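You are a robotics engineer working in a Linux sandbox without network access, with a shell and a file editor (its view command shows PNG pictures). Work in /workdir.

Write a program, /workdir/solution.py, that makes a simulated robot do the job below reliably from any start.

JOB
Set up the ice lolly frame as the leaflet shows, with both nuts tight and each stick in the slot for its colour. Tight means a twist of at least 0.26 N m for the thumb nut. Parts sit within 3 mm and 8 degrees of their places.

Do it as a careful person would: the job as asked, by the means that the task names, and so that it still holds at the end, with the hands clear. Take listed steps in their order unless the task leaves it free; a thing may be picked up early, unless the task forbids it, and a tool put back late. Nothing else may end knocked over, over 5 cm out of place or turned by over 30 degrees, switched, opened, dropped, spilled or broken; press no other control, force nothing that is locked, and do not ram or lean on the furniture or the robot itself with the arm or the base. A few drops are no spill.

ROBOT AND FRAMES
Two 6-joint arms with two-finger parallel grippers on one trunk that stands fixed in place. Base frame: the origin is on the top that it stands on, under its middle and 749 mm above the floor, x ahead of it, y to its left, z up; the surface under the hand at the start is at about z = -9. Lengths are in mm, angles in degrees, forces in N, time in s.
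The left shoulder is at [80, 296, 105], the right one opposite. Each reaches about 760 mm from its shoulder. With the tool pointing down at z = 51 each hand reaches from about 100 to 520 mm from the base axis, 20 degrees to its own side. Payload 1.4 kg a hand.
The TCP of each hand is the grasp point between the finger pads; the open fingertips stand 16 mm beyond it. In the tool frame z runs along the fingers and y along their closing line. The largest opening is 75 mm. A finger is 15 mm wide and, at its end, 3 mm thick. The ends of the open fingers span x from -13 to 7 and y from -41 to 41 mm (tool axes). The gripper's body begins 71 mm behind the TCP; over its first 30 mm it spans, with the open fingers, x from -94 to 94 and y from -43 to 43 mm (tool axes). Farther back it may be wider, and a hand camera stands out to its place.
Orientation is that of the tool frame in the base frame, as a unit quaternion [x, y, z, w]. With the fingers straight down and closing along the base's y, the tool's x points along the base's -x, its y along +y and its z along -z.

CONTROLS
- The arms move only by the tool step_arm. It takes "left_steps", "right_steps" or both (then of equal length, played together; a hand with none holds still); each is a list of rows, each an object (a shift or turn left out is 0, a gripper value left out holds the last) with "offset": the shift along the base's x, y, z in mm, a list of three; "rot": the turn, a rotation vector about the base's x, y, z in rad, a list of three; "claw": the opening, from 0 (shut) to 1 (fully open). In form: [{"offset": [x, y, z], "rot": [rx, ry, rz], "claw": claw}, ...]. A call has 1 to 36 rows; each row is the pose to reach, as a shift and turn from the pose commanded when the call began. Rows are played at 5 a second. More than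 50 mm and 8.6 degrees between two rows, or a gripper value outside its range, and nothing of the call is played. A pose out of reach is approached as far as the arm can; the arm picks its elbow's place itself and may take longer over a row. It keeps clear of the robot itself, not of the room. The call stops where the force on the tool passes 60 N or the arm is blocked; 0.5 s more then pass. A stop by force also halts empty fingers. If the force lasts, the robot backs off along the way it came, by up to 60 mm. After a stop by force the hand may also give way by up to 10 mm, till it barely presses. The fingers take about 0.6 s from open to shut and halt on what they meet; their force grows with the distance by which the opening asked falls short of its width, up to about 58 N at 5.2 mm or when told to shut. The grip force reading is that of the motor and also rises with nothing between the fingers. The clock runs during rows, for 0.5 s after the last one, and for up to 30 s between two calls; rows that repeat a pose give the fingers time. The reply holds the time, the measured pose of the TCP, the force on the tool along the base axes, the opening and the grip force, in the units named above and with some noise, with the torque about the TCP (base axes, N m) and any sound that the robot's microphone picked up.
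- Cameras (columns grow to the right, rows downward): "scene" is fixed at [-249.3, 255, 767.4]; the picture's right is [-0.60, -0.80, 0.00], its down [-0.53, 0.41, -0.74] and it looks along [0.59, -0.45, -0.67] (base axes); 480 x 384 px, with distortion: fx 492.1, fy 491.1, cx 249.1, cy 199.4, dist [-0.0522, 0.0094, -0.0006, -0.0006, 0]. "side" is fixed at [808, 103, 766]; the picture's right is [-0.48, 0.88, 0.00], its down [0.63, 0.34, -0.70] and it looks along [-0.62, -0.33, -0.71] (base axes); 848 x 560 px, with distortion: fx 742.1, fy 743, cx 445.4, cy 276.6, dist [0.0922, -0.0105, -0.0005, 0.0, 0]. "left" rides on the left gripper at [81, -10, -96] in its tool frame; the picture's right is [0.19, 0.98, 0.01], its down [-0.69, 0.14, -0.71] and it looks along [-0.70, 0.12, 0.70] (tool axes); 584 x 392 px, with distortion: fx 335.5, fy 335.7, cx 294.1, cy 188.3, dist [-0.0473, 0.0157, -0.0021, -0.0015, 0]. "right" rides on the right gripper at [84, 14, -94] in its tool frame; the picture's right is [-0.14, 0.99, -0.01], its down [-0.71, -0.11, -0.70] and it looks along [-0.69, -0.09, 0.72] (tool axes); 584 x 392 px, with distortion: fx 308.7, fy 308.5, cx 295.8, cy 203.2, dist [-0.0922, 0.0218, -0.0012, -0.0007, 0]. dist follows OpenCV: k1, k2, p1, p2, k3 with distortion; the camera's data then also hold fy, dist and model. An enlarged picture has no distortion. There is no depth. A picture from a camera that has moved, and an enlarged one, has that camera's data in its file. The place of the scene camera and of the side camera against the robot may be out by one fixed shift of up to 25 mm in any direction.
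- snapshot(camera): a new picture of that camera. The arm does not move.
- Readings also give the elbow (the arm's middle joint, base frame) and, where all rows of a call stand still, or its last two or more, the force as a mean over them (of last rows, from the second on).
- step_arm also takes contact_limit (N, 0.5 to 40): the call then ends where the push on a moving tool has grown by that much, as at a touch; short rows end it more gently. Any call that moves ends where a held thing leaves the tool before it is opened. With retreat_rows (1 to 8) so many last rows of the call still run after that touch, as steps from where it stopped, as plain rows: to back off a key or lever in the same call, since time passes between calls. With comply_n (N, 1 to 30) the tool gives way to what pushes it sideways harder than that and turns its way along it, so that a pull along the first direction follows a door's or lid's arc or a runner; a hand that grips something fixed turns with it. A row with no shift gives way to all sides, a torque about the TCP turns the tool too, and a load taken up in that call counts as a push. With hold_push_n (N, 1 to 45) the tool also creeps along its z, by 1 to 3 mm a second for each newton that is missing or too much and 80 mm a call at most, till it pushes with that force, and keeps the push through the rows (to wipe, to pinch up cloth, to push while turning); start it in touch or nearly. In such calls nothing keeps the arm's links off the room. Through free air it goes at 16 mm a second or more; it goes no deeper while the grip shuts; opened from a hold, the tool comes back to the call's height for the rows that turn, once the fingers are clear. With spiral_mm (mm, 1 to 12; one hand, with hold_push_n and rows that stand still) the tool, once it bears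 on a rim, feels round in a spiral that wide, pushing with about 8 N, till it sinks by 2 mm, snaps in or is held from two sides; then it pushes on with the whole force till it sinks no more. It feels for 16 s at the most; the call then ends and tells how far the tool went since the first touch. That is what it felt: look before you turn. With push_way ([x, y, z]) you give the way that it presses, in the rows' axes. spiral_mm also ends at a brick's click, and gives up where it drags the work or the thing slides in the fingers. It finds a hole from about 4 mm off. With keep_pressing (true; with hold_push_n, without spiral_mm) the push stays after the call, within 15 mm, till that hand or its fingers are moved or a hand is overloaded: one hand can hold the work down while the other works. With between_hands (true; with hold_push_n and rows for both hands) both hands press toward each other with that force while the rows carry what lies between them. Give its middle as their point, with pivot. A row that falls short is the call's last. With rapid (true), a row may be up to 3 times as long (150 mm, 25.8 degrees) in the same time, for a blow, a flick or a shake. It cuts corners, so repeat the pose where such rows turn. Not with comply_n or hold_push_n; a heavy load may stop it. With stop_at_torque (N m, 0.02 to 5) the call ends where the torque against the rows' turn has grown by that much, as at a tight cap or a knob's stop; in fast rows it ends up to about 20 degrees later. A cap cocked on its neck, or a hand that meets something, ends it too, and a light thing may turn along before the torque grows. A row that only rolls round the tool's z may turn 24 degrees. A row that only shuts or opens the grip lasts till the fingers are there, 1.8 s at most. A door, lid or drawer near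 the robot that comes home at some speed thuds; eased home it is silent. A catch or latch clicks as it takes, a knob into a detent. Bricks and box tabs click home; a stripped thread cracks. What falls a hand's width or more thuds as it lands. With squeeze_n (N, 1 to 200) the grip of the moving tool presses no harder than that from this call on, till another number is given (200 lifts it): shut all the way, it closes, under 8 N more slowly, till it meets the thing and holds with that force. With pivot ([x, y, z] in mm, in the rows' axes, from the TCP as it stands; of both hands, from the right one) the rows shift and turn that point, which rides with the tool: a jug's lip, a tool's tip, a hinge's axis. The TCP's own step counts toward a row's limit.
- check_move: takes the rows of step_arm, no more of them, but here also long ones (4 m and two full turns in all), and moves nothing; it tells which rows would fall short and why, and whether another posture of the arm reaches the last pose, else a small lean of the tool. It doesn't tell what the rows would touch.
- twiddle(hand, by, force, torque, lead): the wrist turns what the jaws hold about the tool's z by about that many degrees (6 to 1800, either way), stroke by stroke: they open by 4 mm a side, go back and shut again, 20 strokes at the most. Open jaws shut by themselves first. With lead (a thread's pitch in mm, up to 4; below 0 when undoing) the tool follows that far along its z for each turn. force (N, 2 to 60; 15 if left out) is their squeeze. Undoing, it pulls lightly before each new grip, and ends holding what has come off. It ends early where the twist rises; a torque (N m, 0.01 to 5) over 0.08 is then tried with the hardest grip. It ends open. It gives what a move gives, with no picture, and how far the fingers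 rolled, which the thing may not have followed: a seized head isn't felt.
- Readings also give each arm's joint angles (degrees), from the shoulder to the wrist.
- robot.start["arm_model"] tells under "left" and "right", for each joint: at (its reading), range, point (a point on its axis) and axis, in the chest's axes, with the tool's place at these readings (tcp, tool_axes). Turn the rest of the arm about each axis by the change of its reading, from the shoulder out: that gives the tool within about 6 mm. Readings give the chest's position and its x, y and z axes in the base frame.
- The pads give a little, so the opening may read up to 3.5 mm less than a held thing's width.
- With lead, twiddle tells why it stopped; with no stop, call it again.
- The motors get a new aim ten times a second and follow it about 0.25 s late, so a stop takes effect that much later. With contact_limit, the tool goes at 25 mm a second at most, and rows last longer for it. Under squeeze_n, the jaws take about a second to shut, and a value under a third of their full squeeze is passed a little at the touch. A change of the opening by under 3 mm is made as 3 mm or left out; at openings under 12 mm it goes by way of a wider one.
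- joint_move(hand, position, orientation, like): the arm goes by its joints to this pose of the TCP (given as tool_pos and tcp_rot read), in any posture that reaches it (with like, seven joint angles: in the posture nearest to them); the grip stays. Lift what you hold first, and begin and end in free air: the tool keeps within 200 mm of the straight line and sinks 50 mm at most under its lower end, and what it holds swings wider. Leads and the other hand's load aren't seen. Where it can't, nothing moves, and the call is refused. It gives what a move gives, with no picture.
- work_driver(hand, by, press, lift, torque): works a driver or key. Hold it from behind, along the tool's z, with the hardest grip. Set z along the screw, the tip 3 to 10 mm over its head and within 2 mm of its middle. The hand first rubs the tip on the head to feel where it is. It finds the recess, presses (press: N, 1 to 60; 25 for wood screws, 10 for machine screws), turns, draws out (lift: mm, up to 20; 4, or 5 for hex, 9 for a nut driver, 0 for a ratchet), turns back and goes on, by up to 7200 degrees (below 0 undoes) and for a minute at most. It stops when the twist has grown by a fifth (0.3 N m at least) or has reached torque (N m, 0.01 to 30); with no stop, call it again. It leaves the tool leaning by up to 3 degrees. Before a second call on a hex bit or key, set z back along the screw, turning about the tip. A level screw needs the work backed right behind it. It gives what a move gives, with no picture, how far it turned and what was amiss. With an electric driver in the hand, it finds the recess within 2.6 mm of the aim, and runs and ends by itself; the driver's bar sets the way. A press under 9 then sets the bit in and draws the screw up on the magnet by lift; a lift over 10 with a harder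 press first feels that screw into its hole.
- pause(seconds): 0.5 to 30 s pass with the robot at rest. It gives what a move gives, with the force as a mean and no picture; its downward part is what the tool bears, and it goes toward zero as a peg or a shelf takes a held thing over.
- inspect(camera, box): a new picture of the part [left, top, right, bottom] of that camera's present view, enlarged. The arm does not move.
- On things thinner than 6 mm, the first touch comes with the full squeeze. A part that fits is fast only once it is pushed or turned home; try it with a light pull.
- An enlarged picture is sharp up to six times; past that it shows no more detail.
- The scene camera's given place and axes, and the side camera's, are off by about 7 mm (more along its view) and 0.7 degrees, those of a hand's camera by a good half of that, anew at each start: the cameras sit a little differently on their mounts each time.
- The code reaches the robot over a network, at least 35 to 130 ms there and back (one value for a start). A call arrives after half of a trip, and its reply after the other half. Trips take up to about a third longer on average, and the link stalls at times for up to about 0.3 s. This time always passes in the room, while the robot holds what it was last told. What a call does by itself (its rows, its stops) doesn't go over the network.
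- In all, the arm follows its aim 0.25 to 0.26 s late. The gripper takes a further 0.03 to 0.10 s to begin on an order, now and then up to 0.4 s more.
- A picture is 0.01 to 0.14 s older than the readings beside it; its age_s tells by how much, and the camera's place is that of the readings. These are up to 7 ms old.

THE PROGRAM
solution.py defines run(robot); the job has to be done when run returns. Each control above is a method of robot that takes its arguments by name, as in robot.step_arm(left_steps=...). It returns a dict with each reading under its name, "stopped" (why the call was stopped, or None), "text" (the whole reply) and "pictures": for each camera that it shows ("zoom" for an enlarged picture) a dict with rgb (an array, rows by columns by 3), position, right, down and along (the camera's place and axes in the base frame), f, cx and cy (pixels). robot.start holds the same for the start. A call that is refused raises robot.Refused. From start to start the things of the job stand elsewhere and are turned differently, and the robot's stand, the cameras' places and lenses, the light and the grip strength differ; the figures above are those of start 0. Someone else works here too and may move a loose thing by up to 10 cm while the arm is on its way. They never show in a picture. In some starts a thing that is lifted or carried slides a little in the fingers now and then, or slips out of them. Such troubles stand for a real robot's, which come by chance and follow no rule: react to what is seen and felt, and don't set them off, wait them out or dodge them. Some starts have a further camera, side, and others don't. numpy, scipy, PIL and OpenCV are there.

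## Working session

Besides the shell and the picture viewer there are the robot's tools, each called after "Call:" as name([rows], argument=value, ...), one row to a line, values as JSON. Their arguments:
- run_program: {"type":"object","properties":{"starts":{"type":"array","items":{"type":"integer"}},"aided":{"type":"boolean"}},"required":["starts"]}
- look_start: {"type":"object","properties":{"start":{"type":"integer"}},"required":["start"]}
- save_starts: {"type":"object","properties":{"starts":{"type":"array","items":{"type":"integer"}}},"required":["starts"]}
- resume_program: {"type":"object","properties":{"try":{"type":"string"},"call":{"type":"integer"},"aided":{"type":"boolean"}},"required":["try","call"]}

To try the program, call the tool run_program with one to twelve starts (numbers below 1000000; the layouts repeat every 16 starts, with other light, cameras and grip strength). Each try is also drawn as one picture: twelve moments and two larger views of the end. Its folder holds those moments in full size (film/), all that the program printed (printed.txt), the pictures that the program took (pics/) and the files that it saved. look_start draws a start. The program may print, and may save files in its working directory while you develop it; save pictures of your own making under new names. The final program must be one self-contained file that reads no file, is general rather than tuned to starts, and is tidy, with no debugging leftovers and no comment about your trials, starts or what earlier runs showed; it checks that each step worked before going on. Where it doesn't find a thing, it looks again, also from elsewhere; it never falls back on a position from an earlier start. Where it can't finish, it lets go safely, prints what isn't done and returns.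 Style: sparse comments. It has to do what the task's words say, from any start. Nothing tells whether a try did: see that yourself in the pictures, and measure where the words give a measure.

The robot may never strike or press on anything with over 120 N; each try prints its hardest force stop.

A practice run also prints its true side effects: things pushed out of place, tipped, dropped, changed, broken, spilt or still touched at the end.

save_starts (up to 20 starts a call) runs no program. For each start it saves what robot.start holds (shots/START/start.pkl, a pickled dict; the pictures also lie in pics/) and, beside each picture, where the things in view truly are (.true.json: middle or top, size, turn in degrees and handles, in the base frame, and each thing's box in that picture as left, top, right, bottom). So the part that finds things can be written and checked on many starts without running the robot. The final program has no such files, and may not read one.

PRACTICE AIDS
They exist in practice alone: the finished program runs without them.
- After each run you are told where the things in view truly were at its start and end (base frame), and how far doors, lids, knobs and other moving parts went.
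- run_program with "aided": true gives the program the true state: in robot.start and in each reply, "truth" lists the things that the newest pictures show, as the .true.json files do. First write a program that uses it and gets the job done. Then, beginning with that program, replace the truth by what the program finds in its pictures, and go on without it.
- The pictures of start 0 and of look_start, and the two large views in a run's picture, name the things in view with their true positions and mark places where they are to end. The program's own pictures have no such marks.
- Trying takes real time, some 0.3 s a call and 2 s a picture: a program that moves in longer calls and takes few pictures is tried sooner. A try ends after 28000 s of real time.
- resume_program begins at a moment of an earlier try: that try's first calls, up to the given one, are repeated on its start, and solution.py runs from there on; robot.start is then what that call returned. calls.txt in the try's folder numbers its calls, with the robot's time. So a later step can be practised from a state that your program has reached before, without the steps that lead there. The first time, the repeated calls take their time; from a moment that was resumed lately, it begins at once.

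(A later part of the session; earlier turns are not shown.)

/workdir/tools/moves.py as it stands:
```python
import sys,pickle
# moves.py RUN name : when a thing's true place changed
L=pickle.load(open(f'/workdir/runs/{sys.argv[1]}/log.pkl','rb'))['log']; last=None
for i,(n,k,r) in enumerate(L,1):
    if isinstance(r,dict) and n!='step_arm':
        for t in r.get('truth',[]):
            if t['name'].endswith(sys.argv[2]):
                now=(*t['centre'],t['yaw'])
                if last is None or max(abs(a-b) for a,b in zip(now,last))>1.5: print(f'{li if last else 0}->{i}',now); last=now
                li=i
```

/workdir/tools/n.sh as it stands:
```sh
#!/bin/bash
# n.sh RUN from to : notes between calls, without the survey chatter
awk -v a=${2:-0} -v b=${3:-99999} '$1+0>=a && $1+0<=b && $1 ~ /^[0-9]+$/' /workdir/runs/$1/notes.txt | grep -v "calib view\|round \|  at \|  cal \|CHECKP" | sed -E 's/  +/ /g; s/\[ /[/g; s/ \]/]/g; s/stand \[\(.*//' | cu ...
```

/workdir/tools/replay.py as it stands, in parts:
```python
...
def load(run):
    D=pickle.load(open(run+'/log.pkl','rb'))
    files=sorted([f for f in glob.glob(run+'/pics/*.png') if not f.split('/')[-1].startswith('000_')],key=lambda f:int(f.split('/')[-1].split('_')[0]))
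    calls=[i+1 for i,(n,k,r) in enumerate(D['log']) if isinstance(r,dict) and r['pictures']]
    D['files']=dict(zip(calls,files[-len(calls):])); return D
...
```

```bash
cd /workdir && cat src/b_arm.py; cat tools/tq.py; python3 tools/tq.py 038_start136; python3 tools/moves.py 038_start136 stand; ls runs/038_start136
```

```text
# ---------------------------------------------------------------- arms

JOINTS = [0, 1, 3, 4, 5, 6]
TOUCH = 11
# Spread of the arm's errors: joint zeros, sag, play by direction, play by load, camera, base, five links.
SPREAD = np.array([[1, 1, 1, 3, 3, 3], [0.01, 0.15, 0.15, 0.7, 0.7, 0.7], [0.04] * 6, [0.001, 0.03, 0.001, 0.1, 0.1, 0.1],
                   [3, 3, 3, 0.3, 0.3, 0.3], [7, 4, 9, 0.5, 1, 0.3]] + [[0.4, 0.4, 0.4, 0.08, 0.08, 0.08]] * 5).ravel()


class Arm:
    def __init__(self, robot, side):
        self.robot, self.side = robot, side
        start = robot.start
        model, chest = start["arm_model"][side], np.array(start["chest position"])
        self.zero, self.limits = np.array(model["at"])[JOINTS], np.array(model["range"])[JOINTS].T
        self.points = np.array(model["point"])[JOINTS] + chest
        axes = np.array(model["axis"])[JOINTS]
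        self.axes = axes / norm(axes, axis=1, keepdims=True)
        self.tool_zero = axes_frame(model["tcp"] + chest, model["tool_axes"])
        self.errors = np.zeros(SPREAD.size)
        self.calibrated = False
        self.q, self.play = self.zero.copy(), np.zeros(6)
        self.held = self.held_width = self.gripped = None
        self.read(start)
        self.aim, self.doubt = self.q.copy(), 0
        self.lens = robot.snapshot(camera=side)["pictures"][side]
        self.mount = inv(self.chain(self.q)[0]) @ picture_pose(self.lens)

    def chain(self, q, links=None):
        """Tool pose, joint axes and joint points for one posture or many."""
        turns = frame(turn=(q - self.zero)[..., None] * self.axes)
        if links is not None:
            turns = twist(links) @ turns
        turns[..., :3, 3] += self.points - (turns[..., :3, :3] @ self.points[..., None])[..., 0]
        for i in range(1, 6):
            turns[..., i, :, :] = turns[..., i - 1, :, :] @ turns[..., i, :, :]
        axes, points = ((turns[..., :3, :3] @ v[..., None])[..., 0] for v in (self.axes, self.points))
        return turns[..., 5, :, :] @ self.tool_zero, axes, points + turns[..., :3, 3]

    def loads(self, q):
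        """Rough gravity torque at each joint, in N m."""
        tool, axes, points = self.chain(q)
        centres = (points + np.roll(points, -1, -2)) / 2
        centres[..., 5, :] = carry(tool, [(-30, 0, -95)])[..., 0, :]
        weights = np.triu(np.tile([0, 15, 10, 4.5, 4, 8], (6, 1))) / 1000
        moments = weights @ centres - weights.sum(1)[:, None] * points
        return (np.cross(moments, (0, 0, -1)) * axes).sum(-1)

    def true_chain(self, q, play=0, errors=None):
        e = (self.errors if errors is None else errors).reshape(-1, 6)
        load = self.loads(q)
        return self.chain(q + e[0] + e[1] * load + e[2] * play + e[3] * np.tanh(load / 0.05), e[5:])

    def eye(self, errors=None):
        return self.mount @ twist((self.errors if errors is None else errors)[24:30])

    @property
    def pose(self):
        return self.true_chain(self.q, self.play)[0]

    def solve(self, poses, q=None, chain=None, rounds=14):
        """Joint angles for tool poses, and how far they stay within their limits."""
        chain = chain or self.true_chain
        if q is None:
            q = np.zeros(poses.shape[:-2] + (6,)) + (0, 15, 70, 65, 90, 0)
            q[..., 0] = heading(carry(poses, [(-44, 0, -165)])[..., 0, :] - self.points[0]) * np.sign(self.axes[0, 2])
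            tool, axes, _ = chain(q)
            sense = np.sign((axes[..., 5, :] * tool[..., :3, 2]).sum(-1))
            q[..., 5] = sense * heading((inv(tool) @ poses)[..., :3, 0])
        for _ in range(rounds):
            tool, axes, points = chain(q)
            miss = np.concatenate([(poses - tool)[..., :3, 3] / 5, untwist(poses @ inv(tool))[..., 3:]], -1)
            slope = np.concatenate([np.radians(np.cross(axes, tool[..., None, :3, 3] - points)) / 5, axes], -1)
            step = np.linalg.solve(slope @ slope.swapaxes(-1, -2) + 1e-4 * np.eye(6), slope @ miss[..., None])[..., 0]
            q = q + step / np.maximum(1, abs(step).max(-1, keepdims=True) / 25)
            if abs(miss).max() < 0.01:
                break
        q[..., 5] = (q[..., 5] + 180) % 360 - 180
        room = np.minimum(q - self.limits[0], self.limits[1] - q).min(-1)
        return q, np.where(norm(miss, axis=-1) < 0.1, room, -99)

    def read(self, reply):
        self.reply = reply  #D
        angles = np.array(reply[f"{self.side}_joint angles"])[JOINTS]
        turn = Rotation.from_quat(reply[f"{self.side}_tcp_rot"]).as_rotvec(degrees=True)
        pose = frame(reply[f"{self.side}_tool_pos"], turn)
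        pose = pose @ frame(turn=untwist(inv(pose) @ self.chain(angles)[0])[3:] / 2)
        self.reach(self.solve(pose, angles, self.chain)[0])
        self.width = reply[f"{self.side}_gripper_width"]
        self.squeezing = reply[f"{self.side}_grasp_force"] > 5 or self.width < 3
        self.force, self.torque = reply[f"{self.side}_ft_force"][2], reply[f"{self.side}_ft_torque"][2]

    def reach(self, q):
        self.play = np.clip(self.play + (q - self.q) / 0.15, -1, 1)
        self.q = q

    def run(self, path, width=None, **options):
        """Plays joint postures as rows; tells whether a limit on force or torque ended them early."""
        path = np.atleast_2d(path)
        widths = np.broadcast_to(width, len(path))
        for done in range(0, len(path), 36):
            part, origin = path[done:done + 36], self.chain(self.aim)[0]
            rows = []
            for pose, opening in zip(self.chain(part)[0], widths[done:]):
                row = {"offset": (pose - origin)[:3, 3].tolist(), "rot": np.radians(untwist(pose @ inv(origin))[3:]).tolist()}
                rows.append(row if opening is None else dict(row, claw=float(np.clip(opening / 75, 0, 1))))
            try:
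                reply = self.robot.step_arm(**{f"{self.side}_steps": rows}, **options)
            except self.robot.Refused as refusal:
                raise Trouble(f"a move was refused ({refusal})") from refusal
            short = "out of reach" in reply["text"]
            if not reply["stopped"]:
                for q in part[:-1]:
                    self.reach(np.where(abs(q - part[-1]) > 0.5, q, self.q))
            self.read(reply)
            self.aim = part[-1]
            if reply["stopped"] or short:
                self.aim, self.doubt = self.q.copy(), self.doubt + 0.5
            note("OUT OF REACH", self.pose[:3, 3]) if short else 0  #D
            note("stopped", self.side, reply["stopped"]) if reply["stopped"] else 0  #D
            if self.held and (self.width < 0.5 * self.held_width or "left the tool" in str(reply["stopped"])):
                raise Lost(self.release(None))
            if reply["stopped"]:
                if options.keys() & {"contact_limit", "stop_at_torque"}:
                    return True
                raise Trouble(f"the {self.side} arm was {reply['stopped']}")
        return False

    def trim(self):
        """A stop leaves the commanded pose a little uncertain; where free moves end tells it again."""
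        self.doubt /= 1 + self.doubt
        self.aim = self.aim + self.doubt * (self.q - self.aim)

    def release(self, base):
        thing, self.held = self.held, None
        thing.rest_on(base)
        return thing

    def sweep(self, a, b, step=32, turn=7.5):
        """Postures from a to b, without a, close enough to be rows."""
        tools = self.chain(np.linspace(a, b, 9))[0]
        moves = untwist(inv(tools[:-1]) @ tools[1:])
        n = int(8 * max(norm(moves[:, :3], axis=1).max() / step, norm(moves[:, 3:], axis=1).max() / turn)) + 1
        return np.linspace(a, b, n + 1)[1:]

    def follow(self, poses, width=None, **options):
        path, room = self.solve(poses, np.tile(self.aim, (len(poses), 1)))
        if room.min() < -2:
            raise Trouble(f"the {self.side} arm does not reach")
        return self.run(np.clip(path, *self.limits), width, **options)

    def glide(self, pose, step=8, width=None, **options):
        return self.follow(between(self.true_chain(self.aim)[0], pose, step), width, **options)

    def approach(self, pose):
        """Glides to a pose with care. A stop that does not recur on the spot was only the joints' friction."""
        stops = []
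        while self.glide(pose, 5, contact_limit=TOUCH + 2.5 * min(len(stops), 3)):
            stops.append(self.pose[:3, 3])
            if len(stops) > 2 and norm(stops[-1] - stops[-3]) < 3:
                raise Blocked(f"the {self.side} hand met something")

    def settle(self, pose, points, within, tries, height_weight=0.4):
        """Comes down to a pose afresh until the given points of the tool lie where it puts them."""
        lag = np.zeros(6)
        for attempt in range(tries):
            miss = (carry(pose, points) - carry(self.pose, points)) * (1, 1, height_weight)
            if norm(miss, axis=1).max() < within * (1 + attempt / tries):
                break
            lag += np.clip(untwist(inv(self.pose) @ self.true_chain(self.aim)[0]), -3, 3)
            self.follow(up(np.array([1.5, 0])) @ pose @ twist(lag / (attempt + 3)))
        note("   settle", attempt, (carry(pose, points) - carry(self.pose, points)).ravel())  #D

    def jaws(self, width, force=200):
        self.run([self.aim] * 3, width, squeeze_n=force)

    def look(self, points=None, zoom=5.5):
        """An undistorted picture of the whole view, or one enlarged around the points."""
        size = np.array(self.lens["rgb"].shape[1::-1])
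        middle, half = size / 2, size / 2
        if points is not None:
            local = carry(inv(self.pose @ self.eye()), points)
            flat = np.clip(local[:, :2] / np.maximum(local[:, 2:], 10), -1.2, 1.2)
            flat *= 1 + self.lens.get("dist", [0])[0] * (flat ** 2).sum(1, keepdims=True)
            pixels = np.clip(flat * self.lens["f"] + (self.lens["cx"], self.lens["cy"]), 0, size)
            half = half * np.clip(((np.ptp(pixels, axis=0) + 24) / size).max(), 1 / zoom, 1)
            middle = np.clip((pixels.min(0) + pixels.max(0)) / 2, half, size - half)
        box = np.round([*middle - half, *middle + half]).astype(int).tolist()
        return View(self.robot.inspect(camera=self.side, box=box)["pictures"]["zoom"], self)


def axes_frame(position, axes):
    return frame(position, Rotation.from_matrix(np.array(axes).T).as_rotvec(degrees=True))


def picture_pose(picture):
    return axes_frame(picture["position"], [picture[axis] for axis in ("right", "down", "along")])
import sys,re
for run in sys.argv[1:]:
    print('==',run, [l.split()[2] for l in open(f'/workdir/runs/{run}/notes.txt') if ' scale ' in l][:1]); seq=[]
    def flush():
        if seq: print('  ',seq[0][0],' '.join(f'{t:.2f}' + (f'[{p}]' if i and p!=seq[i-1][1] else '') for i,(c,p,t,y) in enumerate(seq)),'| yaw %.1f'%(seq[-1][3]-seq[0][3]))
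        seq.clear()
    for l in open(f'/workdir/runs/{run}/notes.txt'):
        if ' tighten ' in l:
            v=[float(x) for x in re.findall(r'-?\d+\.?\d*',l)]
            if v[1]==3: flush()
            seq.append((int(v[0]),v[2],v[8],v[9]))
    flush()
== 038_start136 ['1.0163']
   414 -0.03 | yaw 0.0
   415 0.12 0.15[1.0] 0.16[0.55] 0.13 0.16[1.35] 0.25[1.03] -0.15[4.0] -0.08[6.03] -0.06[7.68] | yaw 0.0
   506 0.18 0.22[10.32] 0.21[11.12] 0.26[11.07] 0.28[11.42] 0.37[11.57] 0.38[12.17] 0.36[11.85] 0.41 0.43[12.42] -0.19[4.0] -0.16[5.88] -0.14[6.7] | yaw -0.8
   542 0.42 0.40[7.72] 0.34[9.05] -0.25[4.0] -0.24[7.83] -0.23[9.8] | yaw 0.5
   559 0.29 0.43[12.65] -0.17[4.0] -0.19[8.0] -0.13[12.0] -0.03[14.88] | yaw 0.5
   575 0.35 -0.22[4.0] -0.20[8.0] -0.07[10.1] -0.03[11.65] | yaw 0.7
   589 0.45 0.46[15.25] -0.19[4.0] -0.08[6.35] -0.09[8.32] | yaw 1.6
   609 0.25 0.39[10.88] 0.32[11.78] 0.46[12.05] 0.40[12.38] 0.43[12.35] -0.07[4.0] -0.12[8.0] -0.07[11.35] | yaw 2.7
   632 0.37 0.39[15.7] 0.37[16.88] 0.44[17.85] 0.46[18.0] | yaw -2.8
0->1 (318.0, -206.0, 49.0, -89.0)
409->428 (320.0, -207.0, 49.0, -88.0)
473->479 (318.0, -207.0, 49.0, -88.0)
524->530 (318.0, -209.0, 49.0, -88.0)
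533->542 (320.0, -209.0, 49.0, -89.0)
544->546 (329.0, -211.0, 49.0, -92.0)
559->561 (333.0, -213.0, 49.0, -94.0)
565->575 (334.0, -215.0, 49.0, -95.0)
589->591 (336.0, -216.0, 49.0, -96.0)
617->619 (331.0, -217.0, 49.0, -99.0)
623->632 (324.0, -217.0, 49.0, -101.0)
636->638 (323.0, -217.0, 49.0, -103.0)
638->640 (320.0, -217.0, 49.0, -104.0)
640->646 (318.0, -216.0, 49.0, -103.0)
calls.txt
film
film.png
log.pkl
notes.txt
pics
printed.txt
solution.py
state_124.pkl
state_147.pkl
state_169.pkl
state_192.pkl
state_215.pkl
state_237.pkl
state_260.pkl
state_285.pkl
state_314.pkl
state_338.pkl
state_425.pkl
state_50.pkl
state_528.pkl
state_595.pkl
state_656.pkl
state_679.pkl
state_702.pkl
state_727.pkl
state_751.pkl
state_774.pkl
```

```bash
cd /workdir && tools/n.sh 038_start136 395 660 200 | grep -v TRUTH | cut -c1-190
```

```text
397 nut 0.93 [0.11 -0.67 0.06]
397 TRUE slotted cover [319.0, -206.0, 89.0] -89.00 tilt 0 [84.0, 94.0] off [-6.1 2.9 -12.9] 
400 stroke 204.47 1.54 False 26.20 [0.4 0.2 -0.2 -0.19 -0.31 0.07]
403 nut 0.95 [0.07 0.74 0.01]
403 TRUE slotted cover [319.0, -207.0, 89.0] -89.00 tilt 0 [84.0, 94.0] off [-6.2 2.6 -12.9] 
406 stroke 204.69 0.84 False 26.20 [5. -2.2 3.3 0.23 0.47 0.06]
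409 nut 0.91 [0.5 -0.29 0.02]
409 TRUE slotted cover [319.0, -207.0, 89.0] -89.00 tilt 0 [84.0, 94.0] off [-6.3 1.9 -12.9] 
412 stopped right stopped in row 25 (right hand): the torque grew by the amount asked; the commanded pose is now the measured one
412 stroke 186.46 0.15 True 26.60 [-2.5 0.5 -0.4 -0.07 -0.21 -0.05]
414 tighten 0.00 0.62 [-2.8 1.1 0.1 0. 0.08 -0.03] 0.00 0.24
415 tighten 3.00 1.35 [3.5 -2.6 4.4 0.03 0.33 0.12] 0.00 -0.08
416 tighten 6.00 1.00 [3.2 -2.8 4.8 0.16 0.35 0.15] 0.00 -0.05
417 tighten 9.00 0.55 [3. -1.1 3. -0.21 -0.38 0.16] 0.00 -0.19
418 tighten 12.00 0.55 [-1.1 -0.4 -0.2 0.08 -0.19 0.13] 0.00 -0.08
419 tighten 15.00 1.35 [3.1 -1.1 4.3 0.04 0.22 0.16] 0.00 0.05
420 tighten 18.00 1.03 [4. -1.9 5.7 0.1 0.26 0.25] 0.00 0.10
421 reached 0.21 None
428 nut 0.98 [-2.95 -0.21 0.92]
428 TRUE slotted cover [320.0, -207.0, 90.0] -88.00 tilt 0 [83.0, 96.0] off [-5.8 2.1 -11.9] 
431 nut 0.81 [0.13 -0.02 -0.07]
431 TRUE slotted cover [320.0, -207.0, 90.0] -88.00 tilt 0 [83.0, 96.0] off [-2.9 2.4 -11.9] 
434 stroke 204.52 7.56 False 26.60 [3.8 2.3 3. -0.29 0.19 0.07]
437 nut 0.80 [-0.35 0.01 0.47]
437 TRUE slotted cover [320.0, -207.0, 90.0] -88.00 tilt 0 [83.0, 96.0] off [-3. 2.4 -11.9] 
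440 stroke 203.99 7.32 False 26.20 [0.7 0. 0.2 0.21 -0.23 0.06]
443 nut 0.86 [0.39 -0.32 -0.09]
443 TRUE slotted cover [320.0, -207.0, 90.0] -88.00 tilt 0 [83.0, 96.0] off [-2.6 2.4 -11.9] 
446 stroke 204.04 6.52 False 26.20 [1.9 1.2 1.6 0.28 -0.38 0.05]
449 nut 0.83 [-0.74 0.12 0.08]
449 TRUE slotted cover [319.0, -207.0, 90.0] -88.00 tilt 0 [83.0, 96.0] off [-4. 2.7 -11.9] 
452 stroke 204.67 5.89 False 26.20 [4.4 3.7 4.1 -0.21 0.2 0.07]
455 nut 0.86 [0.26 -0.3 0.25]
455 TRUE slotted cover [319.0, -207.0, 90.0] -88.00 tilt 0 [83.0, 96.0] off [-3.3 2.6 -11.9] 
458 stroke 204.44 5.42 False 26.60 [4.7 3.5 5.8 -0.22 0.22 0.04]
461 nut 0.84 [-0.02 0.03 0.04]
461 TRUE slotted cover [319.0, -207.0, 90.0] -88.00 tilt 0 [83.0, 96.0] off [-3.5 2.9 -11.9] 
464 stroke 204.62 4.75 False 26.60 [-5.7 -2.5 -0.3 0.16 -0.14 0.03]
467 nut 0.75 [-0.78 0.26 0.07]
467 TRUE slotted cover [319.0, -207.0, 90.0] -88.00 tilt 0 [83.0, 96.0] off [-3.5 2.8 -11.9] 
470 stroke 204.49 4.11 False 26.20 [3.1 2.9 1.9 -0.08 0.03 0.05]
473 nut 0.77 [-0.36 -0.34 -0.28]
473 TRUE slotted cover [319.0, -207.0, 90.0] -88.00 tilt 0 [83.0, 96.0] off [-2.7 2.6 -11.9] 
476 stroke 204.39 3.12 False 26.20 [-5.7 -3.9 0. 0.27 -0.26 0.04]
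479 nut 0.83 [-1.64 0.53 -0.08]
479 TRUE slotted cover [318.0, -207.0, 90.0] -88.00 tilt 0 [83.0, 96.0] off [-3.4 2.9 -11.9] 
482 stroke 204.49 2.33 False 26.20 [3.1 3.8 1.7 -0.07 -0.05 0.05]
485 nut 0.83 [-0.1 -0.52 -0.12]
485 TRUE slotted cover [318.0, -207.0, 89.0] -88.00 tilt 0 [83.0, 95.0] off [-1.7 2.4 -12.9] 
488 stroke 204.57 1.51 False 26.20 [4.7 3.1 4.6 -0.2 0.16 0.03]
491 nut 0.87 [0.23 -0. 0.16]
491 TRUE slotted cover [318.0, -207.0, 89.0] -88.00 tilt 0 [84.0, 95.0] off [-1.6 2.9 -12.9] 
494 stroke 203.48 0.96 False 26.60 [3.6 3.8 3.7 -0.24 0.07 0.15]
497 nut 0.90 [-0.58 0.41 -0.13]
497 TRUE slotted cover [318.0, -207.0, 89.0] -88.00 tilt 0 [84.0, 94.0] off [-1.9 2.9 -12.9] 
500 stopped right stopped in row 3 (right hand): the torque grew by the amount asked; the commanded pose is now the measured one
500 stroke 6.37 0.12 True 26.60 [2.7 2.8 2.8 0.24 -0.17 -0.14]
502 tighten 0.00 4.00 [2.5 5.2 11.9 -0.48 0.66 -0.15] 0.00 0.55
503 tighten 0.00 6.03 [1.8 5.1 13.4 -0.32 0.71 -0.08] 0.00 0.73
504 tighten 0.00 7.68 [1.6 5.9 17.2 -0.51 0.45 -0.06] 0.00 1.02
506 tighten 3.00 8.38 [-2.7 0.3 12.2 -0.28 0.11 0.18] 0.85 1.74
508 tighten 6.00 10.32 [-2.2 2.1 16.8 -0.62 0.45 0.22] 0.82 2.11
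510 tighten 9.00 11.12 [-2.1 4.2 20.2 -0.74 0.61 0.21] 0.71 2.27
512 tighten 12.00 11.07 [-2.2 3.4 18.6 -0.5 0.32 0.26] 0.42 2.60
514 tighten 15.00 11.42 [-2.8 3. 19.4 -0.62 0.46 0.28] 0.38 2.68
516 tighten 18.00 11.57 [-2.7 2.2 17.6 -0.34 0.34 0.37] 0.32 2.65
518 tighten 21.00 12.17 [-2.7 2.7 21.3 -0.42 0.42 0.38] 0.43 2.91
520 tighten 24.00 11.85 [-2.5 2.3 20. -0.29 0.27 0.36] 0.46 2.68
522 tighten 27.00 11.85 [-3.6 2.8 17.7 -0.29 0.26 0.41] 0.55 2.64
524 tighten 30.00 12.42 [-1.4 3.6 21.2 -0.38 0.47 0.43] 0.39 2.99
525 reached 0.42 None
530 nut 0.98 [7.15 -3. 0.25]
530 TRUE slotted cover [318.0, -209.0, 89.0] -88.00 tilt 0 [84.0, 94.0] off [-1.3 0.5 -12.9] 
533 nut 0.95 [0.18 1.09 0.08]
533 TRUE slotted cover [318.0, -209.0, 89.0] -88.00 tilt 0 [84.0, 94.0] off [-8.4 3.5 -12.9] 
536 stopped right stopped in row 2 (right hand): the torque grew by the amount asked; the commanded pose is now the measured one
536 stroke 1.40 -0.23 True 26.20 [2.3 1.4 1.3 -0.19 -0.1 -0.07]
538 tighten 0.00 4.00 [5.1 1.3 12.5 0.4 0.53 -0.19] 0.00 0.79
539 tighten 0.00 5.88 [3.8 0.8 16.7 0.47 0.68 -0.16] 0.00 0.91
540 tighten 0.00 6.70 [2.9 1.3 19.8 0.47 0.51 -0.14] 0.00 1.15
542 tighten 3.00 6.75 [-3.4 3.7 16.1 -0.17 -0.63 0.42] -0.54 1.57
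544 tighten 6.00 7.72 [-2.7 4.8 14.7 -0.21 -0.29 0.4] -0.91 1.79
546 tighten 9.00 9.05 [-0.6 0.9 19.6 0.54 0.02 0.34] -4.16 1.77
547 reached 0.41 stand
550 nut 0.94 [-0.68 -1.87 0.36]
550 TRUE slotted cover [329.0, -211.0, 89.0] -93.00 tilt 0 [84.0, 94.0] off [-6.8 0.6 -12.9] 
553 stopped right stopped in row 2 (right hand): the torque grew by the amount asked; the commanded pose is now the measured one
553 stroke 2.74 0.11 True 26.20 [2.7 1.8 1.5 -0.11 0.04 -0.21]
555 tighten 0.00 4.00 [4.8 1.7 13.7 0.39 0.57 -0.25] 0.00 0.16
556 tighten 0.00 7.83 [3. 2.7 21.1 0.45 0.76 -0.24] 0.00 0.92
557 tighten 0.00 9.80 [3.3 4.4 23.6 0.16 0.81 -0.23] 0.00 2.47
559 tighten 3.00 11.15 [0.2 6.3 23. -0.05 0.28 0.29] -0.51 4.14
561 tighten 6.00 12.65 [0.9 0.7 23.7 0.56 0.47 0.43] -2.41 4.75
562 reached 0.36 stand
565 nut 0.94 [-0.83 -2.37 -0.23]
565 TRUE slotted cover [333.0, -213.0, 89.0] -94.00 tilt 0 [84.0, 94.0] off [-6.9 0.7 -12.9] 
568 stopped right stopped in row 2 (right hand): the torque grew by the amount asked; the commanded pose is now the measured one
568 stroke 1.03 -0.14 True 26.20 [3.3 1.6 1.7 -0.04 0.32 -0.31]
570 tighten 0.00 4.00 [4.8 0.6 13.1 0.43 0.59 -0.17] 0.00 0.50
571 tighten 0.00 8.00 [2.2 3.5 21.2 0.4 0.73 -0.19] 0.00 1.38
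572 tighten 0.00 12.00 [1.8 6.2 26.5 -0.04 0.54 -0.13] 0.00 4.20
573 tighten 0.00 14.88 [0.6 5.3 27.9 0.18 -0.04 -0.03] 0.00 6.17
575 tighten 3.00 17.40 [0.2 7.2 34.2 0.08 -0.21 0.35] -0.70 6.86
576 reached 0.28 pads
579 nut 0.95 [-0.6 -2.21 -0.48]
579 TRUE slotted cover [334.0, -215.0, 89.0] -95.00 tilt 0 [84.0, 94.0] off [-5.1 1.1 -12.9] 
582 stopped right stopped in row 2 (right hand): the torque grew by the amount asked; the commanded pose is now the measured one
582 stroke 0.36 -0.63 True 26.20 [3.9 1.1 3. -0.14 0.21 -0.29]
584 tighten 0.00 4.00 [4.1 2. 12.3 -0.03 0.58 -0.22] 0.00 0.54
585 tighten 0.00 8.00 [3.5 4.8 21.6 0.12 0.44 -0.2] 0.00 1.67
586 tighten 0.00 10.10 [1.9 5. 23.8 0.03 0.4 -0.07] 0.00 2.91
587 tighten 0.00 11.65 [1.3 5.2 23.5 0.12 0.1 -0.03] 0.00 3.92
589 tighten 3.00 13.27 [-1.3 4.7 22.1 0.17 -0.35 0.45] -1.57 5.38
591 tighten 6.00 15.25 [-2.3 4.4 26.3 0.09 -0.25 0.46] -1.98 6.57
592 reached 0.46 pads
597 nut 0.94 [7.32 -0.26 -0.31]
597 TRUE slotted cover [336.0, -216.0, 89.0] -96.00 tilt 0 [84.0, 94.0] off [-2.5 2.3 -12.9] 
600 nut 0.86 [-0.21 -0.24 0.45]
600 TRUE slotted cover [336.0, -216.0, 89.0] -96.00 tilt 0 [84.0, 94.0] off [-9.8 2.6 -12.9] 
603 stopped right stopped in row 2 (right hand): the torque grew by the amount asked; the commanded pose is now the measured one
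603 stroke 2.16 0.15 True 26.20 [5.8 4.7 3.4 -0.3 0.22 -0.13]
605 tighten 0.00 4.00 [4.5 5. 10.6 -0.13 0.62 -0.19] 0.00 0.90
606 tighten 0.00 6.35 [1.2 3.3 12.1 0.34 0.02 -0.08] 0.00 1.29
607 tighten 0.00 8.32 [1.5 4.7 16.1 -0.23 0.43 -0.09] 0.00 1.56
609 tighten 3.00 9.30 [-3.3 -1.3 13.7 0.25 -0.06 0.25] -2.67 2.69
611 tighten 6.00 10.88 [-2.9 0. 16.4 0.02 0.18 0.39] -2.77 2.94
613 tighten 9.00 11.78 [-3.8 3.5 18.9 -0.61 0.55 0.32] -2.98 3.11
615 tighten 12.00 12.05 [-3.3 1.6 18.7 -0.02 0.14 0.46] -2.91 3.18
617 tighten 15.00 12.38 [-5.3 3.7 20.1 -0.49 0.33 0.4] -2.94 3.24
619 tighten 18.00 12.35 [-2.8 0.8 18.5 0.16 0.12 0.43] -5.09 3.32
620 reached 0.43 stand
623 nut 0.85 [2.24 -2.45 -0.2]
623 TRUE slotted cover [331.0, -217.0, 89.0] -99.00 tilt 0 [84.0, 94.0] off [-8.5 1.2 -12.9] 
626 stopped right stopped in row 2 (right hand): the torque grew by the amount asked; the commanded pose is now the measured one
626 stroke 0.72 -0.11 True 26.60 [2.1 2.9 3.2 -0.17 0.18 -0.27]
628 tighten 0.00 4.00 [3.2 4.2 10.9 -0.18 0.38 -0.07] 0.00 0.35
629 tighten 0.00 8.00 [2.4 3.3 15.6 -0.01 0.69 -0.12] 0.00 1.33
630 tighten 0.00 11.35 [-0.8 1.4 20.2 -0.03 0.72 -0.07] 0.00 1.80
632 tighten 3.00 13.55 [-3.9 -2.3 20.4 0.61 -0.22 0.37] -5.26 2.96
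634 tighten 6.00 15.70 [-3.8 2.9 24.3 -0.42 0.73 0.39] -5.49 4.22
636 tighten 9.00 16.88 [-2.1 5.1 25.1 -0.42 0.55 0.37] -6.01 4.70
638 tighten 12.00 17.85 [-3.6 3.4 25.2 -0.48 0.49 0.44] -6.72 4.88
640 tighten 15.00 18.00 [-2.2 1.4 24.5 -0.3 0.48 0.46] -8.09 5.09
641 reached 0.45 stand
656 measured 0.73 [1.39 -11.09 0. 0. -0.01 -3.42] [0.04 0.03 0.01 0.01 0.01 0.01]
656 STEP Step(kind='stick', colour='red', x=np.float64(-105.0), z=39, entry=101) [0.0, 0.46, 0.0, 0.44]
656 pick red stick right [287.3 -432.87 6.11 -0.66 -1.1 97.85] tilt 30.00
658 sight red stick 0.93 [0.32 -0.31 -0.66 0.43 0.04 0.82]
660 sight red stick 0.91 [-0.19 -0.34 -0.42 0.25 0.24 -0.25]
```

```bash
cd /workdir && cat tools/calls.py tools/moves.py; python3 tools/calls.py 038_start136 400 430 | cut -c1-220
```

```text
import pickle,sys,numpy as np
np.set_printoptions(precision=2,suppress=True,linewidth=200)
D=pickle.load(open('/workdir/runs/'+sys.argv[1]+'/log.pkl','rb'))
for i in range(int(sys.argv[2]),min(int(sys.argv[3]),len(D['log']))+1):
    n,k,r=D['log'][i-1]
    if isinstance(r,str): print(i,n,r); continue
    if 't' not in r: print(i,n); continue
    s=k.get('hand') or ('left' if 'left_steps' in k and 'right_steps' not in k else 'right'); rows=k.get(s+'_steps',[{}])
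    o={a:b for a,b in k.items() if 'steps' not in a}
    print(i,r['t'],s[0],len(rows),np.round(rows[-1].get('offset',0),1),o or '','|',r[s+'_tool_pos'],r[s+'_ft_force'],r[s+'_ft_torque'],r[s+'_gripper_width'],r[s+'_grasp_force'],(r['stopped'] or '')[:130])
import sys,pickle
# moves.py RUN name : when a thing's true place changed
L=pickle.load(open(f'/workdir/runs/{sys.argv[1]}/log.pkl','rb'))['log']; last=None
for i,(n,k,r) in enumerate(L,1):
    if isinstance(r,dict) and n!='step_arm':
        for t in r.get('truth',[]):
            if t['name'].endswith(sys.argv[2]):
                now=(*t['centre'],t['yaw'])
                if last is None or max(abs(a-b) for a,b in zip(now,last))>1.5: print(f'{li if last else 0}->{i}',now); last=now
                li=i
400 745.5 r 26 [ 6.2  1.4 -1.5] {'stop_at_torque': 0.18} | [325.3, -353.9, 116.8] [0.4, 0.2, -0.2] [-0.19, -0.31, 0.07] 26.2 16.2 
401 746.9 r 3 [0. 0. 0.] {'squeeze_n': 200} | [325.4, -353.5, 116.7] [2.0, -1.4, 0.7] [-0.06, -0.01, 0.02] 40.2 0.1 
402 752.7 r 26 [-6.2 -1.3  1.5]  | [320.3, -354.7, 117.9] [3.0, -1.5, 1.6] [0.02, -0.03, 0.02] 40.2 0.0 
403 inspect
404 753.8 r 1 [ 0.1  0.7 -0.7]  | [320.4, -354.5, 116.7] [2.1, -0.3, 1.2] [0.03, 0.03, -0.03] 40.2 0.0 
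405 756.0 r 3 [0. 0. 0.] {'squeeze_n': 20} | [320.0, -354.1, 116.9] [-1.8, -0.7, 0.6] [-0.02, -0.08, 0.0] 26.2 16.7 
406 761.9 r 26 [ 6.2  1.4 -1.5] {'stop_at_torque': 0.18} | [325.5, -353.3, 115.5] [5.0, -2.2, 3.3] [0.23, 0.47, 0.06] 26.2 16.4 
407 763.5 r 3 [0. 0. 0.] {'squeeze_n': 200} | [325.1, -353.1, 115.3] [-1.7, 0.3, -1.6] [-0.03, 0.02, 0.02] 40.2 0.1 
408 769.3 r 26 [-6.2 -1.4  1.5]  | [321.0, -354.4, 117.0] [1.8, -1.1, 0.5] [0.0, 0.01, -0.03] 40.2 0.0 
409 inspect
410 770.3 r 1 [ 0.5 -0.3 -0.7]  | [320.6, -354.3, 116.3] [0.2, -1.1, 1.5] [0.02, 0.04, 0.01] 40.2 0.1 
411 772.5 r 3 [0. 0. 0.] {'squeeze_n': 20} | [320.5, -354.5, 116.4] [-0.1, -0.1, 0.6] [0.04, 0.12, -0.02] 26.6 16.2 
412 778.9 r 26 [ 6.2  1.4 -1.5] {'stop_at_torque': 0.18} | [325.9, -353.1, 115.5] [-2.5, 0.5, -0.4] [-0.07, -0.21, -0.05] 26.6 16.8 stopped in row 25 (right hand): the torque grew by the amount asked; the commanded pose 
413 780.1 r 3 [0. 0. 0.] {'squeeze_n': 200} | [325.9, -352.8, 115.4] [-2.4, 1.6, 0.5] [-0.01, 0.04, -0.07] 26.2 54.7 
414 781.1 r 2 [-0.  -0.  -0.6]  | [325.9, -352.8, 115.4] [-2.8, 1.1, 0.1] [0.0, 0.08, -0.03] 26.2 54.8 
415 782.1 r 2 [-0.1 -0.1 -0.8]  | [325.7, -353.4, 115.3] [3.5, -2.6, 4.4] [0.03, 0.33, 0.12] 26.2 54.3 
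416 783.1 r 2 [-0.1 -0.1  0.3]  | [325.7, -353.0, 115.2] [3.2, -2.8, 4.8] [0.16, 0.35, 0.15] 26.2 54.9 
417 784.1 r 2 [-0.1 -0.1  0.4]  | [325.8, -353.4, 115.3] [3.0, -1.1, 3.0] [-0.21, -0.38, 0.16] 26.2 54.9 
418 785.1 r 2 [-0.1 -0.1 -0.1]  | [325.5, -354.0, 115.1] [-1.1, -0.4, -0.2] [0.08, -0.19, 0.13] 26.2 54.9 
419 786.1 r 2 [-0.1 -0.1 -0.9]  | [324.4, -353.5, 114.9] [3.1, -1.1, 4.3] [0.04, 0.22, 0.16] 26.2 55.0 
420 787.1 r 2 [-0.1 -0.1  0.3]  | [324.1, -353.9, 114.8] [4.0, -1.9, 5.7] [0.1, 0.26, 0.25] 26.2 55.0 
421 788.3 r 3 [-1.3 -0.   0.7]  | [324.2, -353.7, 114.9] [-1.6, 1.5, -0.3] [0.0, 0.09, -0.05] 26.2 54.9 
422 792.3 r 17 [-0.7  1.9  2.2]  | [323.3, -351.2, 117.3] [6.6, -2.2, 2.9] [0.5, 0.42, -0.06] 26.2 55.4 
423 793.9 r 3 [0. 0. 0.] {'squeeze_n': 200} | [323.2, -350.9, 117.2] [3.1, -1.1, 1.6] [0.06, 0.07, 0.01] 40.2 0.0 
424 797.9 r 17 [ 0.8 -1.9 -2.1]  | [324.6, -353.8, 115.0] [4.2, -2.2, 1.1] [-0.05, 0.08, 0.04] 40.2 0.1 
425 799.5 r 5 [ 0.2  0.2 30. ]  | [324.4, -353.8, 144.3] [-2.4, 0.7, -1.4] [-0.05, 0.0, 0.02] 40.2 0.0 
426 807.7 r 36 [ -3.7 278.3   4.3]  | [320.9, -75.5, 150.0] [-2.8, -1.5, -2.4] [0.0, 0.0, -0.07] 40.2 0.0 
427 808.5 r 1 [-1.2  4.2 -0.1]  | [319.4, -72.2, 148.8] [-2.1, -1.4, -2.3] [-0.02, -0.02, -0.02] 40.2 0.0 
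428 inspect
429 810.4 r 5 [ -3.1   0.2 -23.9] {'contact_limit': 11.0} | [316.2, -71.3, 125.1] [2.6, 2.4, 1.2] [-0.03, 0.03, 0.01] 40.2 0.0 
430 811.2 r 1 [-0.  0.  0.]  | [317.0, -70.8, 125.3] [-2.0, -2.6, -1.1] [0.03, 0.02, 0.02] 40.2 0.0 
```

```bash
cd /workdir && cat runs/038_start136/printed.txt | tail -30; python3 - <<'E'
import pickle
L=pickle.load(open('runs/038_start136/log.pkl','rb'))['log']
for i,(n,k,r) in enumerate(L,1):
    if isinstance(r,dict) and n!='step_arm' and 395<i<660:
        st=[t for t in r.get('truth',[]) if 'stand' in t['name']]
        for t in r.get('truth',[]):
            if 'nut' in t['name']:
                print(i,t['name'],t['centre'],t['yaw'],st and st[0]['yaw'], {a:b for a,b in t.items() if a not in('name','centre','yaw','box','size','boxes')} if i<400 else '')
E
```

```text
The frame is set up.
397 thumb nut [315.0, -61.0, 110.0] -146.0 -89.0 {'tilt': 0, 'foot_top_z': [102.0, 118.0]}
403 thumb nut [315.0, -61.0, 110.0] -146.0 -89.0 
409 thumb nut [315.0, -61.0, 110.0] -146.0 -88.0 
428 thumb nut [315.0, -61.0, 110.0] -146.0 -88.0 
431 thumb nut [315.0, -61.0, 110.0] -146.0 -88.0 
437 thumb nut [315.0, -61.0, 109.0] 9.0 -88.0 
443 thumb nut [315.0, -61.0, 108.0] 165.0 -88.0 
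449 thumb nut [314.0, -61.0, 108.0] -39.0 -88.0 
455 thumb nut [314.0, -61.0, 107.0] 116.0 -88.0 
461 thumb nut [314.0, -61.0, 106.0] -89.0 -88.0 
467 thumb nut [314.0, -61.0, 106.0] 67.0 -88.0 
473 thumb nut [313.0, -61.0, 105.0] -137.0 -88.0 
479 thumb nut [312.0, -61.0, 104.0] 18.0 -88.0 
485 thumb nut [312.0, -61.0, 103.0] 173.0 -88.0 
491 thumb nut [311.0, -61.0, 103.0] -33.0 -88.0 
497 thumb nut [311.0, -62.0, 102.0] 125.0 -88.0 
506 thumb nut [311.0, -62.0, 102.0] 118.0 -87.0 
508 thumb nut [311.0, -62.0, 102.0] 116.0 -87.0 
510 thumb nut [311.0, -62.0, 102.0] 114.0 -87.0 
512 thumb nut [312.0, -62.0, 102.0] 111.0 -88.0 
514 thumb nut [312.0, -62.0, 102.0] 108.0 -88.0 
516 thumb nut [312.0, -62.0, 102.0] 105.0 -88.0 
518 thumb nut [312.0, -62.0, 102.0] 102.0 -88.0 
520 thumb nut [312.0, -62.0, 102.0] 99.0 -88.0 
522 thumb nut [313.0, -62.0, 102.0] 96.0 -88.0 
524 thumb nut [313.0, -62.0, 102.0] 94.0 -88.0 
530 thumb nut [312.0, -64.0, 102.0] 94.0 -88.0 
533 thumb nut [312.0, -64.0, 102.0] 94.0 -88.0 
542 thumb nut [317.0, -63.0, 102.0] 93.0 -89.0 
544 thumb nut [319.0, -64.0, 102.0] 93.0 -89.0 
546 thumb nut [335.0, -65.0, 102.0] 89.0 -92.0 
550 thumb nut [335.0, -65.0, 102.0] 89.0 -92.0 
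559 thumb nut [335.0, -65.0, 102.0] 89.0 -92.0 
561 thumb nut [344.0, -68.0, 102.0] 87.0 -94.0 
565 thumb nut [345.0, -68.0, 102.0] 87.0 -94.0 
575 thumb nut [346.0, -70.0, 102.0] 87.0 -95.0 
579 thumb nut [346.0, -70.0, 102.0] 87.0 -95.0 
589 thumb nut [348.0, -70.0, 102.0] 86.0 -95.0 
591 thumb nut [352.0, -71.0, 102.0] 86.0 -96.0 
597 thumb nut [352.0, -71.0, 102.0] 86.0 -96.0 
600 thumb nut [352.0, -71.0, 102.0] 86.0 -96.0 
609 thumb nut [352.0, -71.0, 102.0] 90.0 -96.0 
611 thumb nut [352.0, -71.0, 102.0] 88.0 -97.0 
613 thumb nut [352.0, -71.0, 102.0] 85.0 -97.0 
615 thumb nut [352.0, -72.0, 102.0] 82.0 -97.0 
617 thumb nut [353.0, -72.0, 102.0] 80.0 -97.0 
619 thumb nut [354.0, -73.0, 102.0] 77.0 -99.0 
623 thumb nut [354.0, -73.0, 102.0] 77.0 -99.0 
632 thumb nut [353.0, -74.0, 102.0] 74.0 -101.0 
634 thumb nut [353.0, -74.0, 102.0] 73.0 -101.0 
636 thumb nut [354.0, -75.0, 102.0] 71.0 -102.0 
638 thumb nut [355.0, -75.0, 102.0] 68.0 -103.0 
640 thumb nut [356.0, -76.0, 102.0] 65.0 -104.0 
646 thumb nut [351.0, -75.0, 102.0] 66.0 -103.0 
647 thumb nut [351.0, -75.0, 102.0] 66.0 -103.0 
649 thumb nut [351.0, -75.0, 102.0] 66.0 -103.0 
650 thumb nut [351.0, -75.0, 102.0] 66.0 -103.0 
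652 thumb nut [351.0, -75.0, 102.0] 66.0 -103.0 
653 thumb nut [351.0, -75.0, 102.0] 66.0 -103.0 
655 thumb nut [351.0, -75.0, 102.0] 66.0 -103.0 
656 thumb nut [351.0, -75.0, 102.0] 66.0 -103.0 
658 thumb nut [351.0, -75.0, 102.0] 66.0 -103.0 
```

View /workdir/runs/038_start136/film.png

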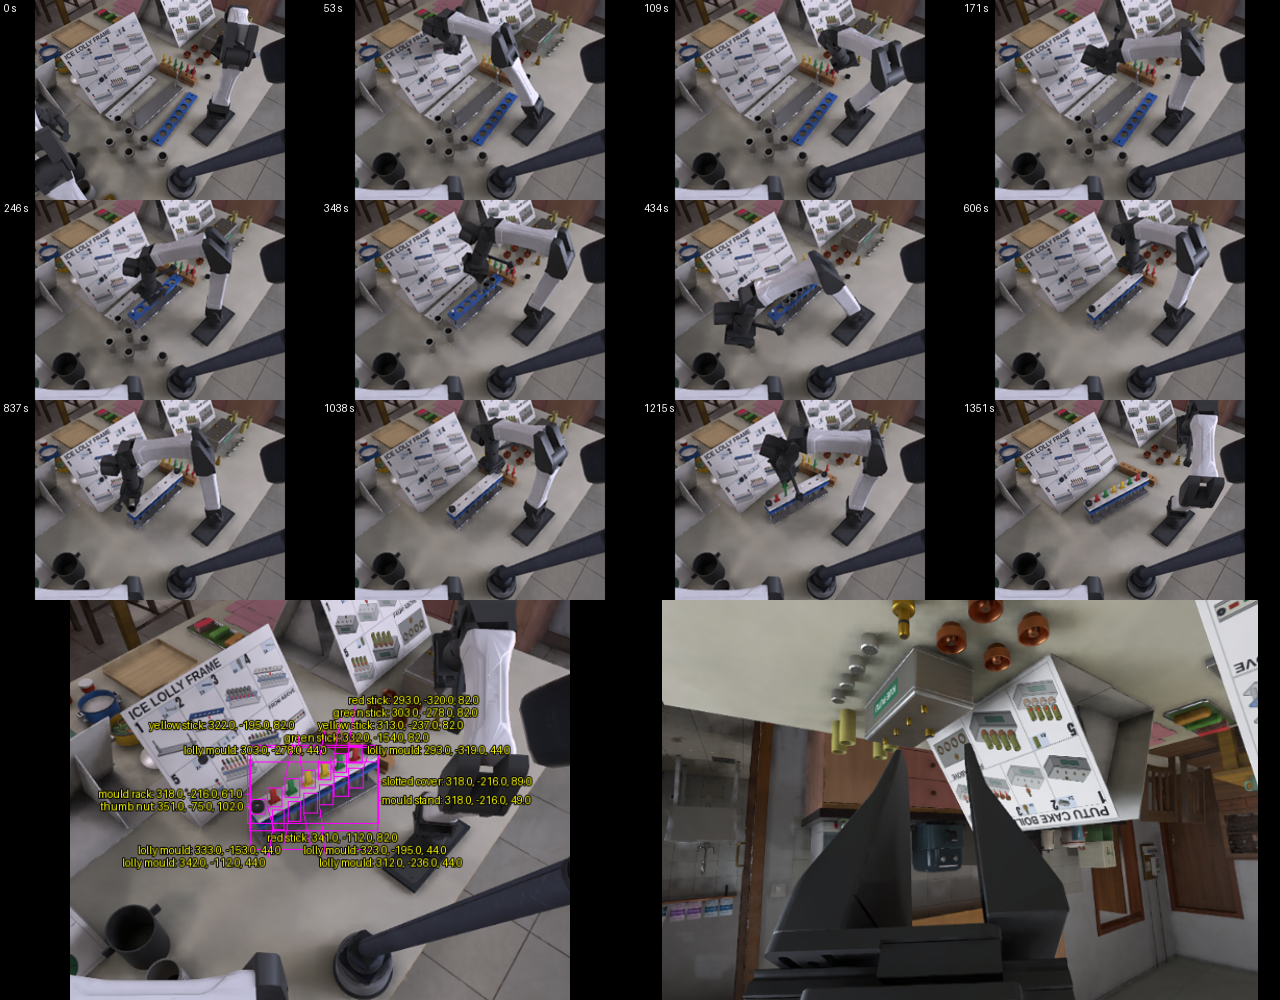

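```bash
cd /workdir && cat > tools/gaps.py <<'E'
import sys,re,glob,numpy as np
# seen gap minus the turn still to go to the first stiff stroke, per nut
allr=[];tight=[];jam=0
for b in sys.argv[1:]:
  for f in sorted(glob.glob(f'/workdir/runs/{b}_*/notes.txt')):
    S=[(int(l.split()[0]),float(l.split()[2]),float(l.split()[3]),l.split()[4]=='True') for l in open(f) if ' stroke ' in l]
    out=[];seq=[];done=0
    for c,a,g,s in S:
        if s and g>3.5: jam+=1; print('stiff high',f,c,g)
        if g>5 and done and not seq: done=0
        if done:
            if s and a<10: tight.append(g)
            continue
        seq.append((a,g))
        if s and g<2:
            left=np.cumsum([a for a,g in seq][::-1])[::-1]/360*1.25
            r=[round(g-l,1) for (a,g),l in zip(seq,left) if l<3]; out.append(r); seq=[];done=1
    print(f[14:26],[[float(x) for x in r] for r in out])
print('tight gaps',np.percentile(tight,[0,5,50,95,100]),jam)
E
python3 tools/gaps.py 036 038 031
```

```text
036_start125 [[0.0, -0.0, 0.0, -0.0], [0.3, 0.3, -0.2, -0.1]]
036_start126 [[-0.8, -0.8, -0.7, -1.1]]
036_start127 [[-0.5, -0.8, -0.7, -0.6, -0.7], [0.1, 0.0, -0.0, 0.1]]
036_start128 [[0.4, 0.5, 0.5, 0.3], [1.0, 0.9, 1.2, 1.1]]
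036_start129 [[-0.4, -0.5, -0.1, -0.2], [0.6, 0.5, 0.6, 0.5]]
036_start130 [[-0.3, -0.3, -0.4, -0.4], [-0.1, -0.2, -0.4, -0.0]]
036_start131 [[-0.7, -0.5, -0.1, -0.2, -0.4], [-0.1, -0.2, 0.4, 0.2]]
036_start132 [[-0.4, -0.3, -0.5, -0.4], [0.5, 0.4, 0.6, 0.5]]
036_start133 [[0.2, 0.3, 0.2, 0.0], [0.5, 0.6, 0.6, 0.7]]
036_start134 [[-0.4, -0.7, -0.7, -0.9], [-0.4, -0.4, -0.5, -0.2]]
038_start103 [[-0.7, -1.1, -0.8, -0.7], [0.1, 0.1, -0.3, -0.2, -0.7]]
038_start127 [[-0.2, -0.4, 0.0, -0.4, 0.1], [0.3, 0.1, 0.2, 0.2]]
038_start135 [[-0.9, -0.7, -0.9, -0.6], [0.2, 0.0, 0.0, 0.0, 0.3]]
038_start136 [[-0.6, -0.5, -0.5, -0.5], [0.3, 0.2, 0.1, 0.2, 0.1]]
038_start137 [[-0.6, -0.3, -0.3, -0.3], [-0.1, 0.0, -0.2, 0.2, 0.3]]
038_start138 [[0.0, -0.1, -0.2, 0.0], [0.0, 0.0, 0.3, 0.2]]
038_start139 [[-0.4, -0.5, -0.3, -0.5], [0.5, 0.5, 0.5, 0.5]]
038_start140 [[-0.1, -0.2, -0.1, -0.1, -0.1], [0.3, 0.4, 0.2, 0.2]]
038_start141 [[-0.3, -0.4, -0.6, -0.5], [0.7, 0.6, 0.7, 0.8, 0.9]]
038_start143 [[0.1, -0.1, -0.2, -0.2, -0.2], [0.7, 0.6, 0.5, 0.6]]
031_start111 []
031_start112 []
031_start113 []
031_start114 []
031_start115 []
031_start117 []
031_start120 []
031_start122 []
031_start124 []
031_start125 []
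tight gaps [-1.76   -0.6075  0.08    0.5875  1.17  ] 0
```

```bash
cd /workdir && for r in runs/036_* runs/038_*; do echo -n "$r: "; grep -E ' reached ' $r/notes.txt | awk '{printf "%s/%s ", $3, substr($4,1,1)}'; echo -n " | first: "; awk '/ reached /{exit} / tighten /{printf "%s ", $10}' $r/notes.txt | tr -d ']'; echo; done
```

```text
runs/036_start125: 0.20/N 0.41/N 0.55/N 0.66/N  | first: 0.35 0.1 0.24 
runs/036_start126: 0.21/N 0.41/N 0.57/N 0.66/N  | first: -0.02 0.34 0.34 0.35 0.35 0.27 0.34 
runs/036_start127: 0.21/N 0.42/N 0.55/N 0.66/N  | first: 0.05 0.12 0.15 0.1 0.01 
runs/036_start128: 0.23/N 0.45/N 0.61/N 0.53/N  | first: 0.02 0.1 0.1 0.07 0.19 -0.1 -0.03 0.14 
runs/036_start129: 0.20/N 0.41/N 0.54/N 0.56/N  | first: -0.03 0.13 0.25 0.18 0.35 
runs/036_start130: 0.21/N 0.41/N 0.55/N 0.66/N  | first: -0.04 0.16 0.21 0.11 
runs/036_start131: 0.20/N 0.41/N 0.58/N 0.53/N  | first: 0.07 0.12 0.16 0. 0.1 
runs/036_start132: 0.23/N 0.42/N 0.45/s 0.60/N  | first: 0. 0.12 0.11 0.15 0.36 0.32 0.2 0.35 
runs/036_start133: 0.20/N 0.44/N 0.40/p 0.50/p 0.48/p  | first: -0.08 0.1 -0.01 -0.13 0.01 -0.17 -0.11 
runs/036_start134: 0.20/N 0.43/N 0.55/N 0.53/N  | first: 0.21 0.17 0.16 -0.11 0.17 -0.18 0.49 
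runs/038_start103: 0.20/N 0.41/N 0.53/N 0.56/N  | first: 0.01 0.53 0.19 0.54 
runs/038_start127: 0.22/N 0.41/N 0.55/N 0.54/N  | first: 0.05 -0.07 0.24 
runs/038_start135: 0.21/N 0.51/N 0.55/N 0.56/N  | first: 0.33 0.63 0.36 0.44 
runs/038_start136: 0.21/N 0.42/N 0.41/s 0.36/s 0.28/p 0.46/p 0.43/s 0.45/s  | first: -0.03 0.33 0.35 -0.38 0.13 0.22 0.26 
runs/038_start137: 0.22/N 0.41/N 0.47/p 0.52/p  | first: -0.05 0.24 0.31 -0.25 0.24 -0.09 0.3 
runs/038_start138: 0.21/N 0.46/N 0.49/s 0.50/s  | first: -0.03 0.1 -0.12 -0.39 
runs/038_start139: 0.20/N 0.41/N 0.37/p 0.43/p 0.41/p 0.45/p  | first: -0.02 0.07 0.13 0.14 -0.09 0.01 
runs/038_start140: 0.23/N 0.43/N 0.46/p 0.53/N  | first: 0.06 0.19 0.26 
runs/038_start141: 0.22/N 0.47/N 0.46/s 0.58/N  | first: 0.05 0.4 0.24 0.24 
runs/038_start143: 0.21/N 0.45/p 0.55/N 0.62/N  | first: 0.04 0. 0.08 0.16 0.01 0.01 
```

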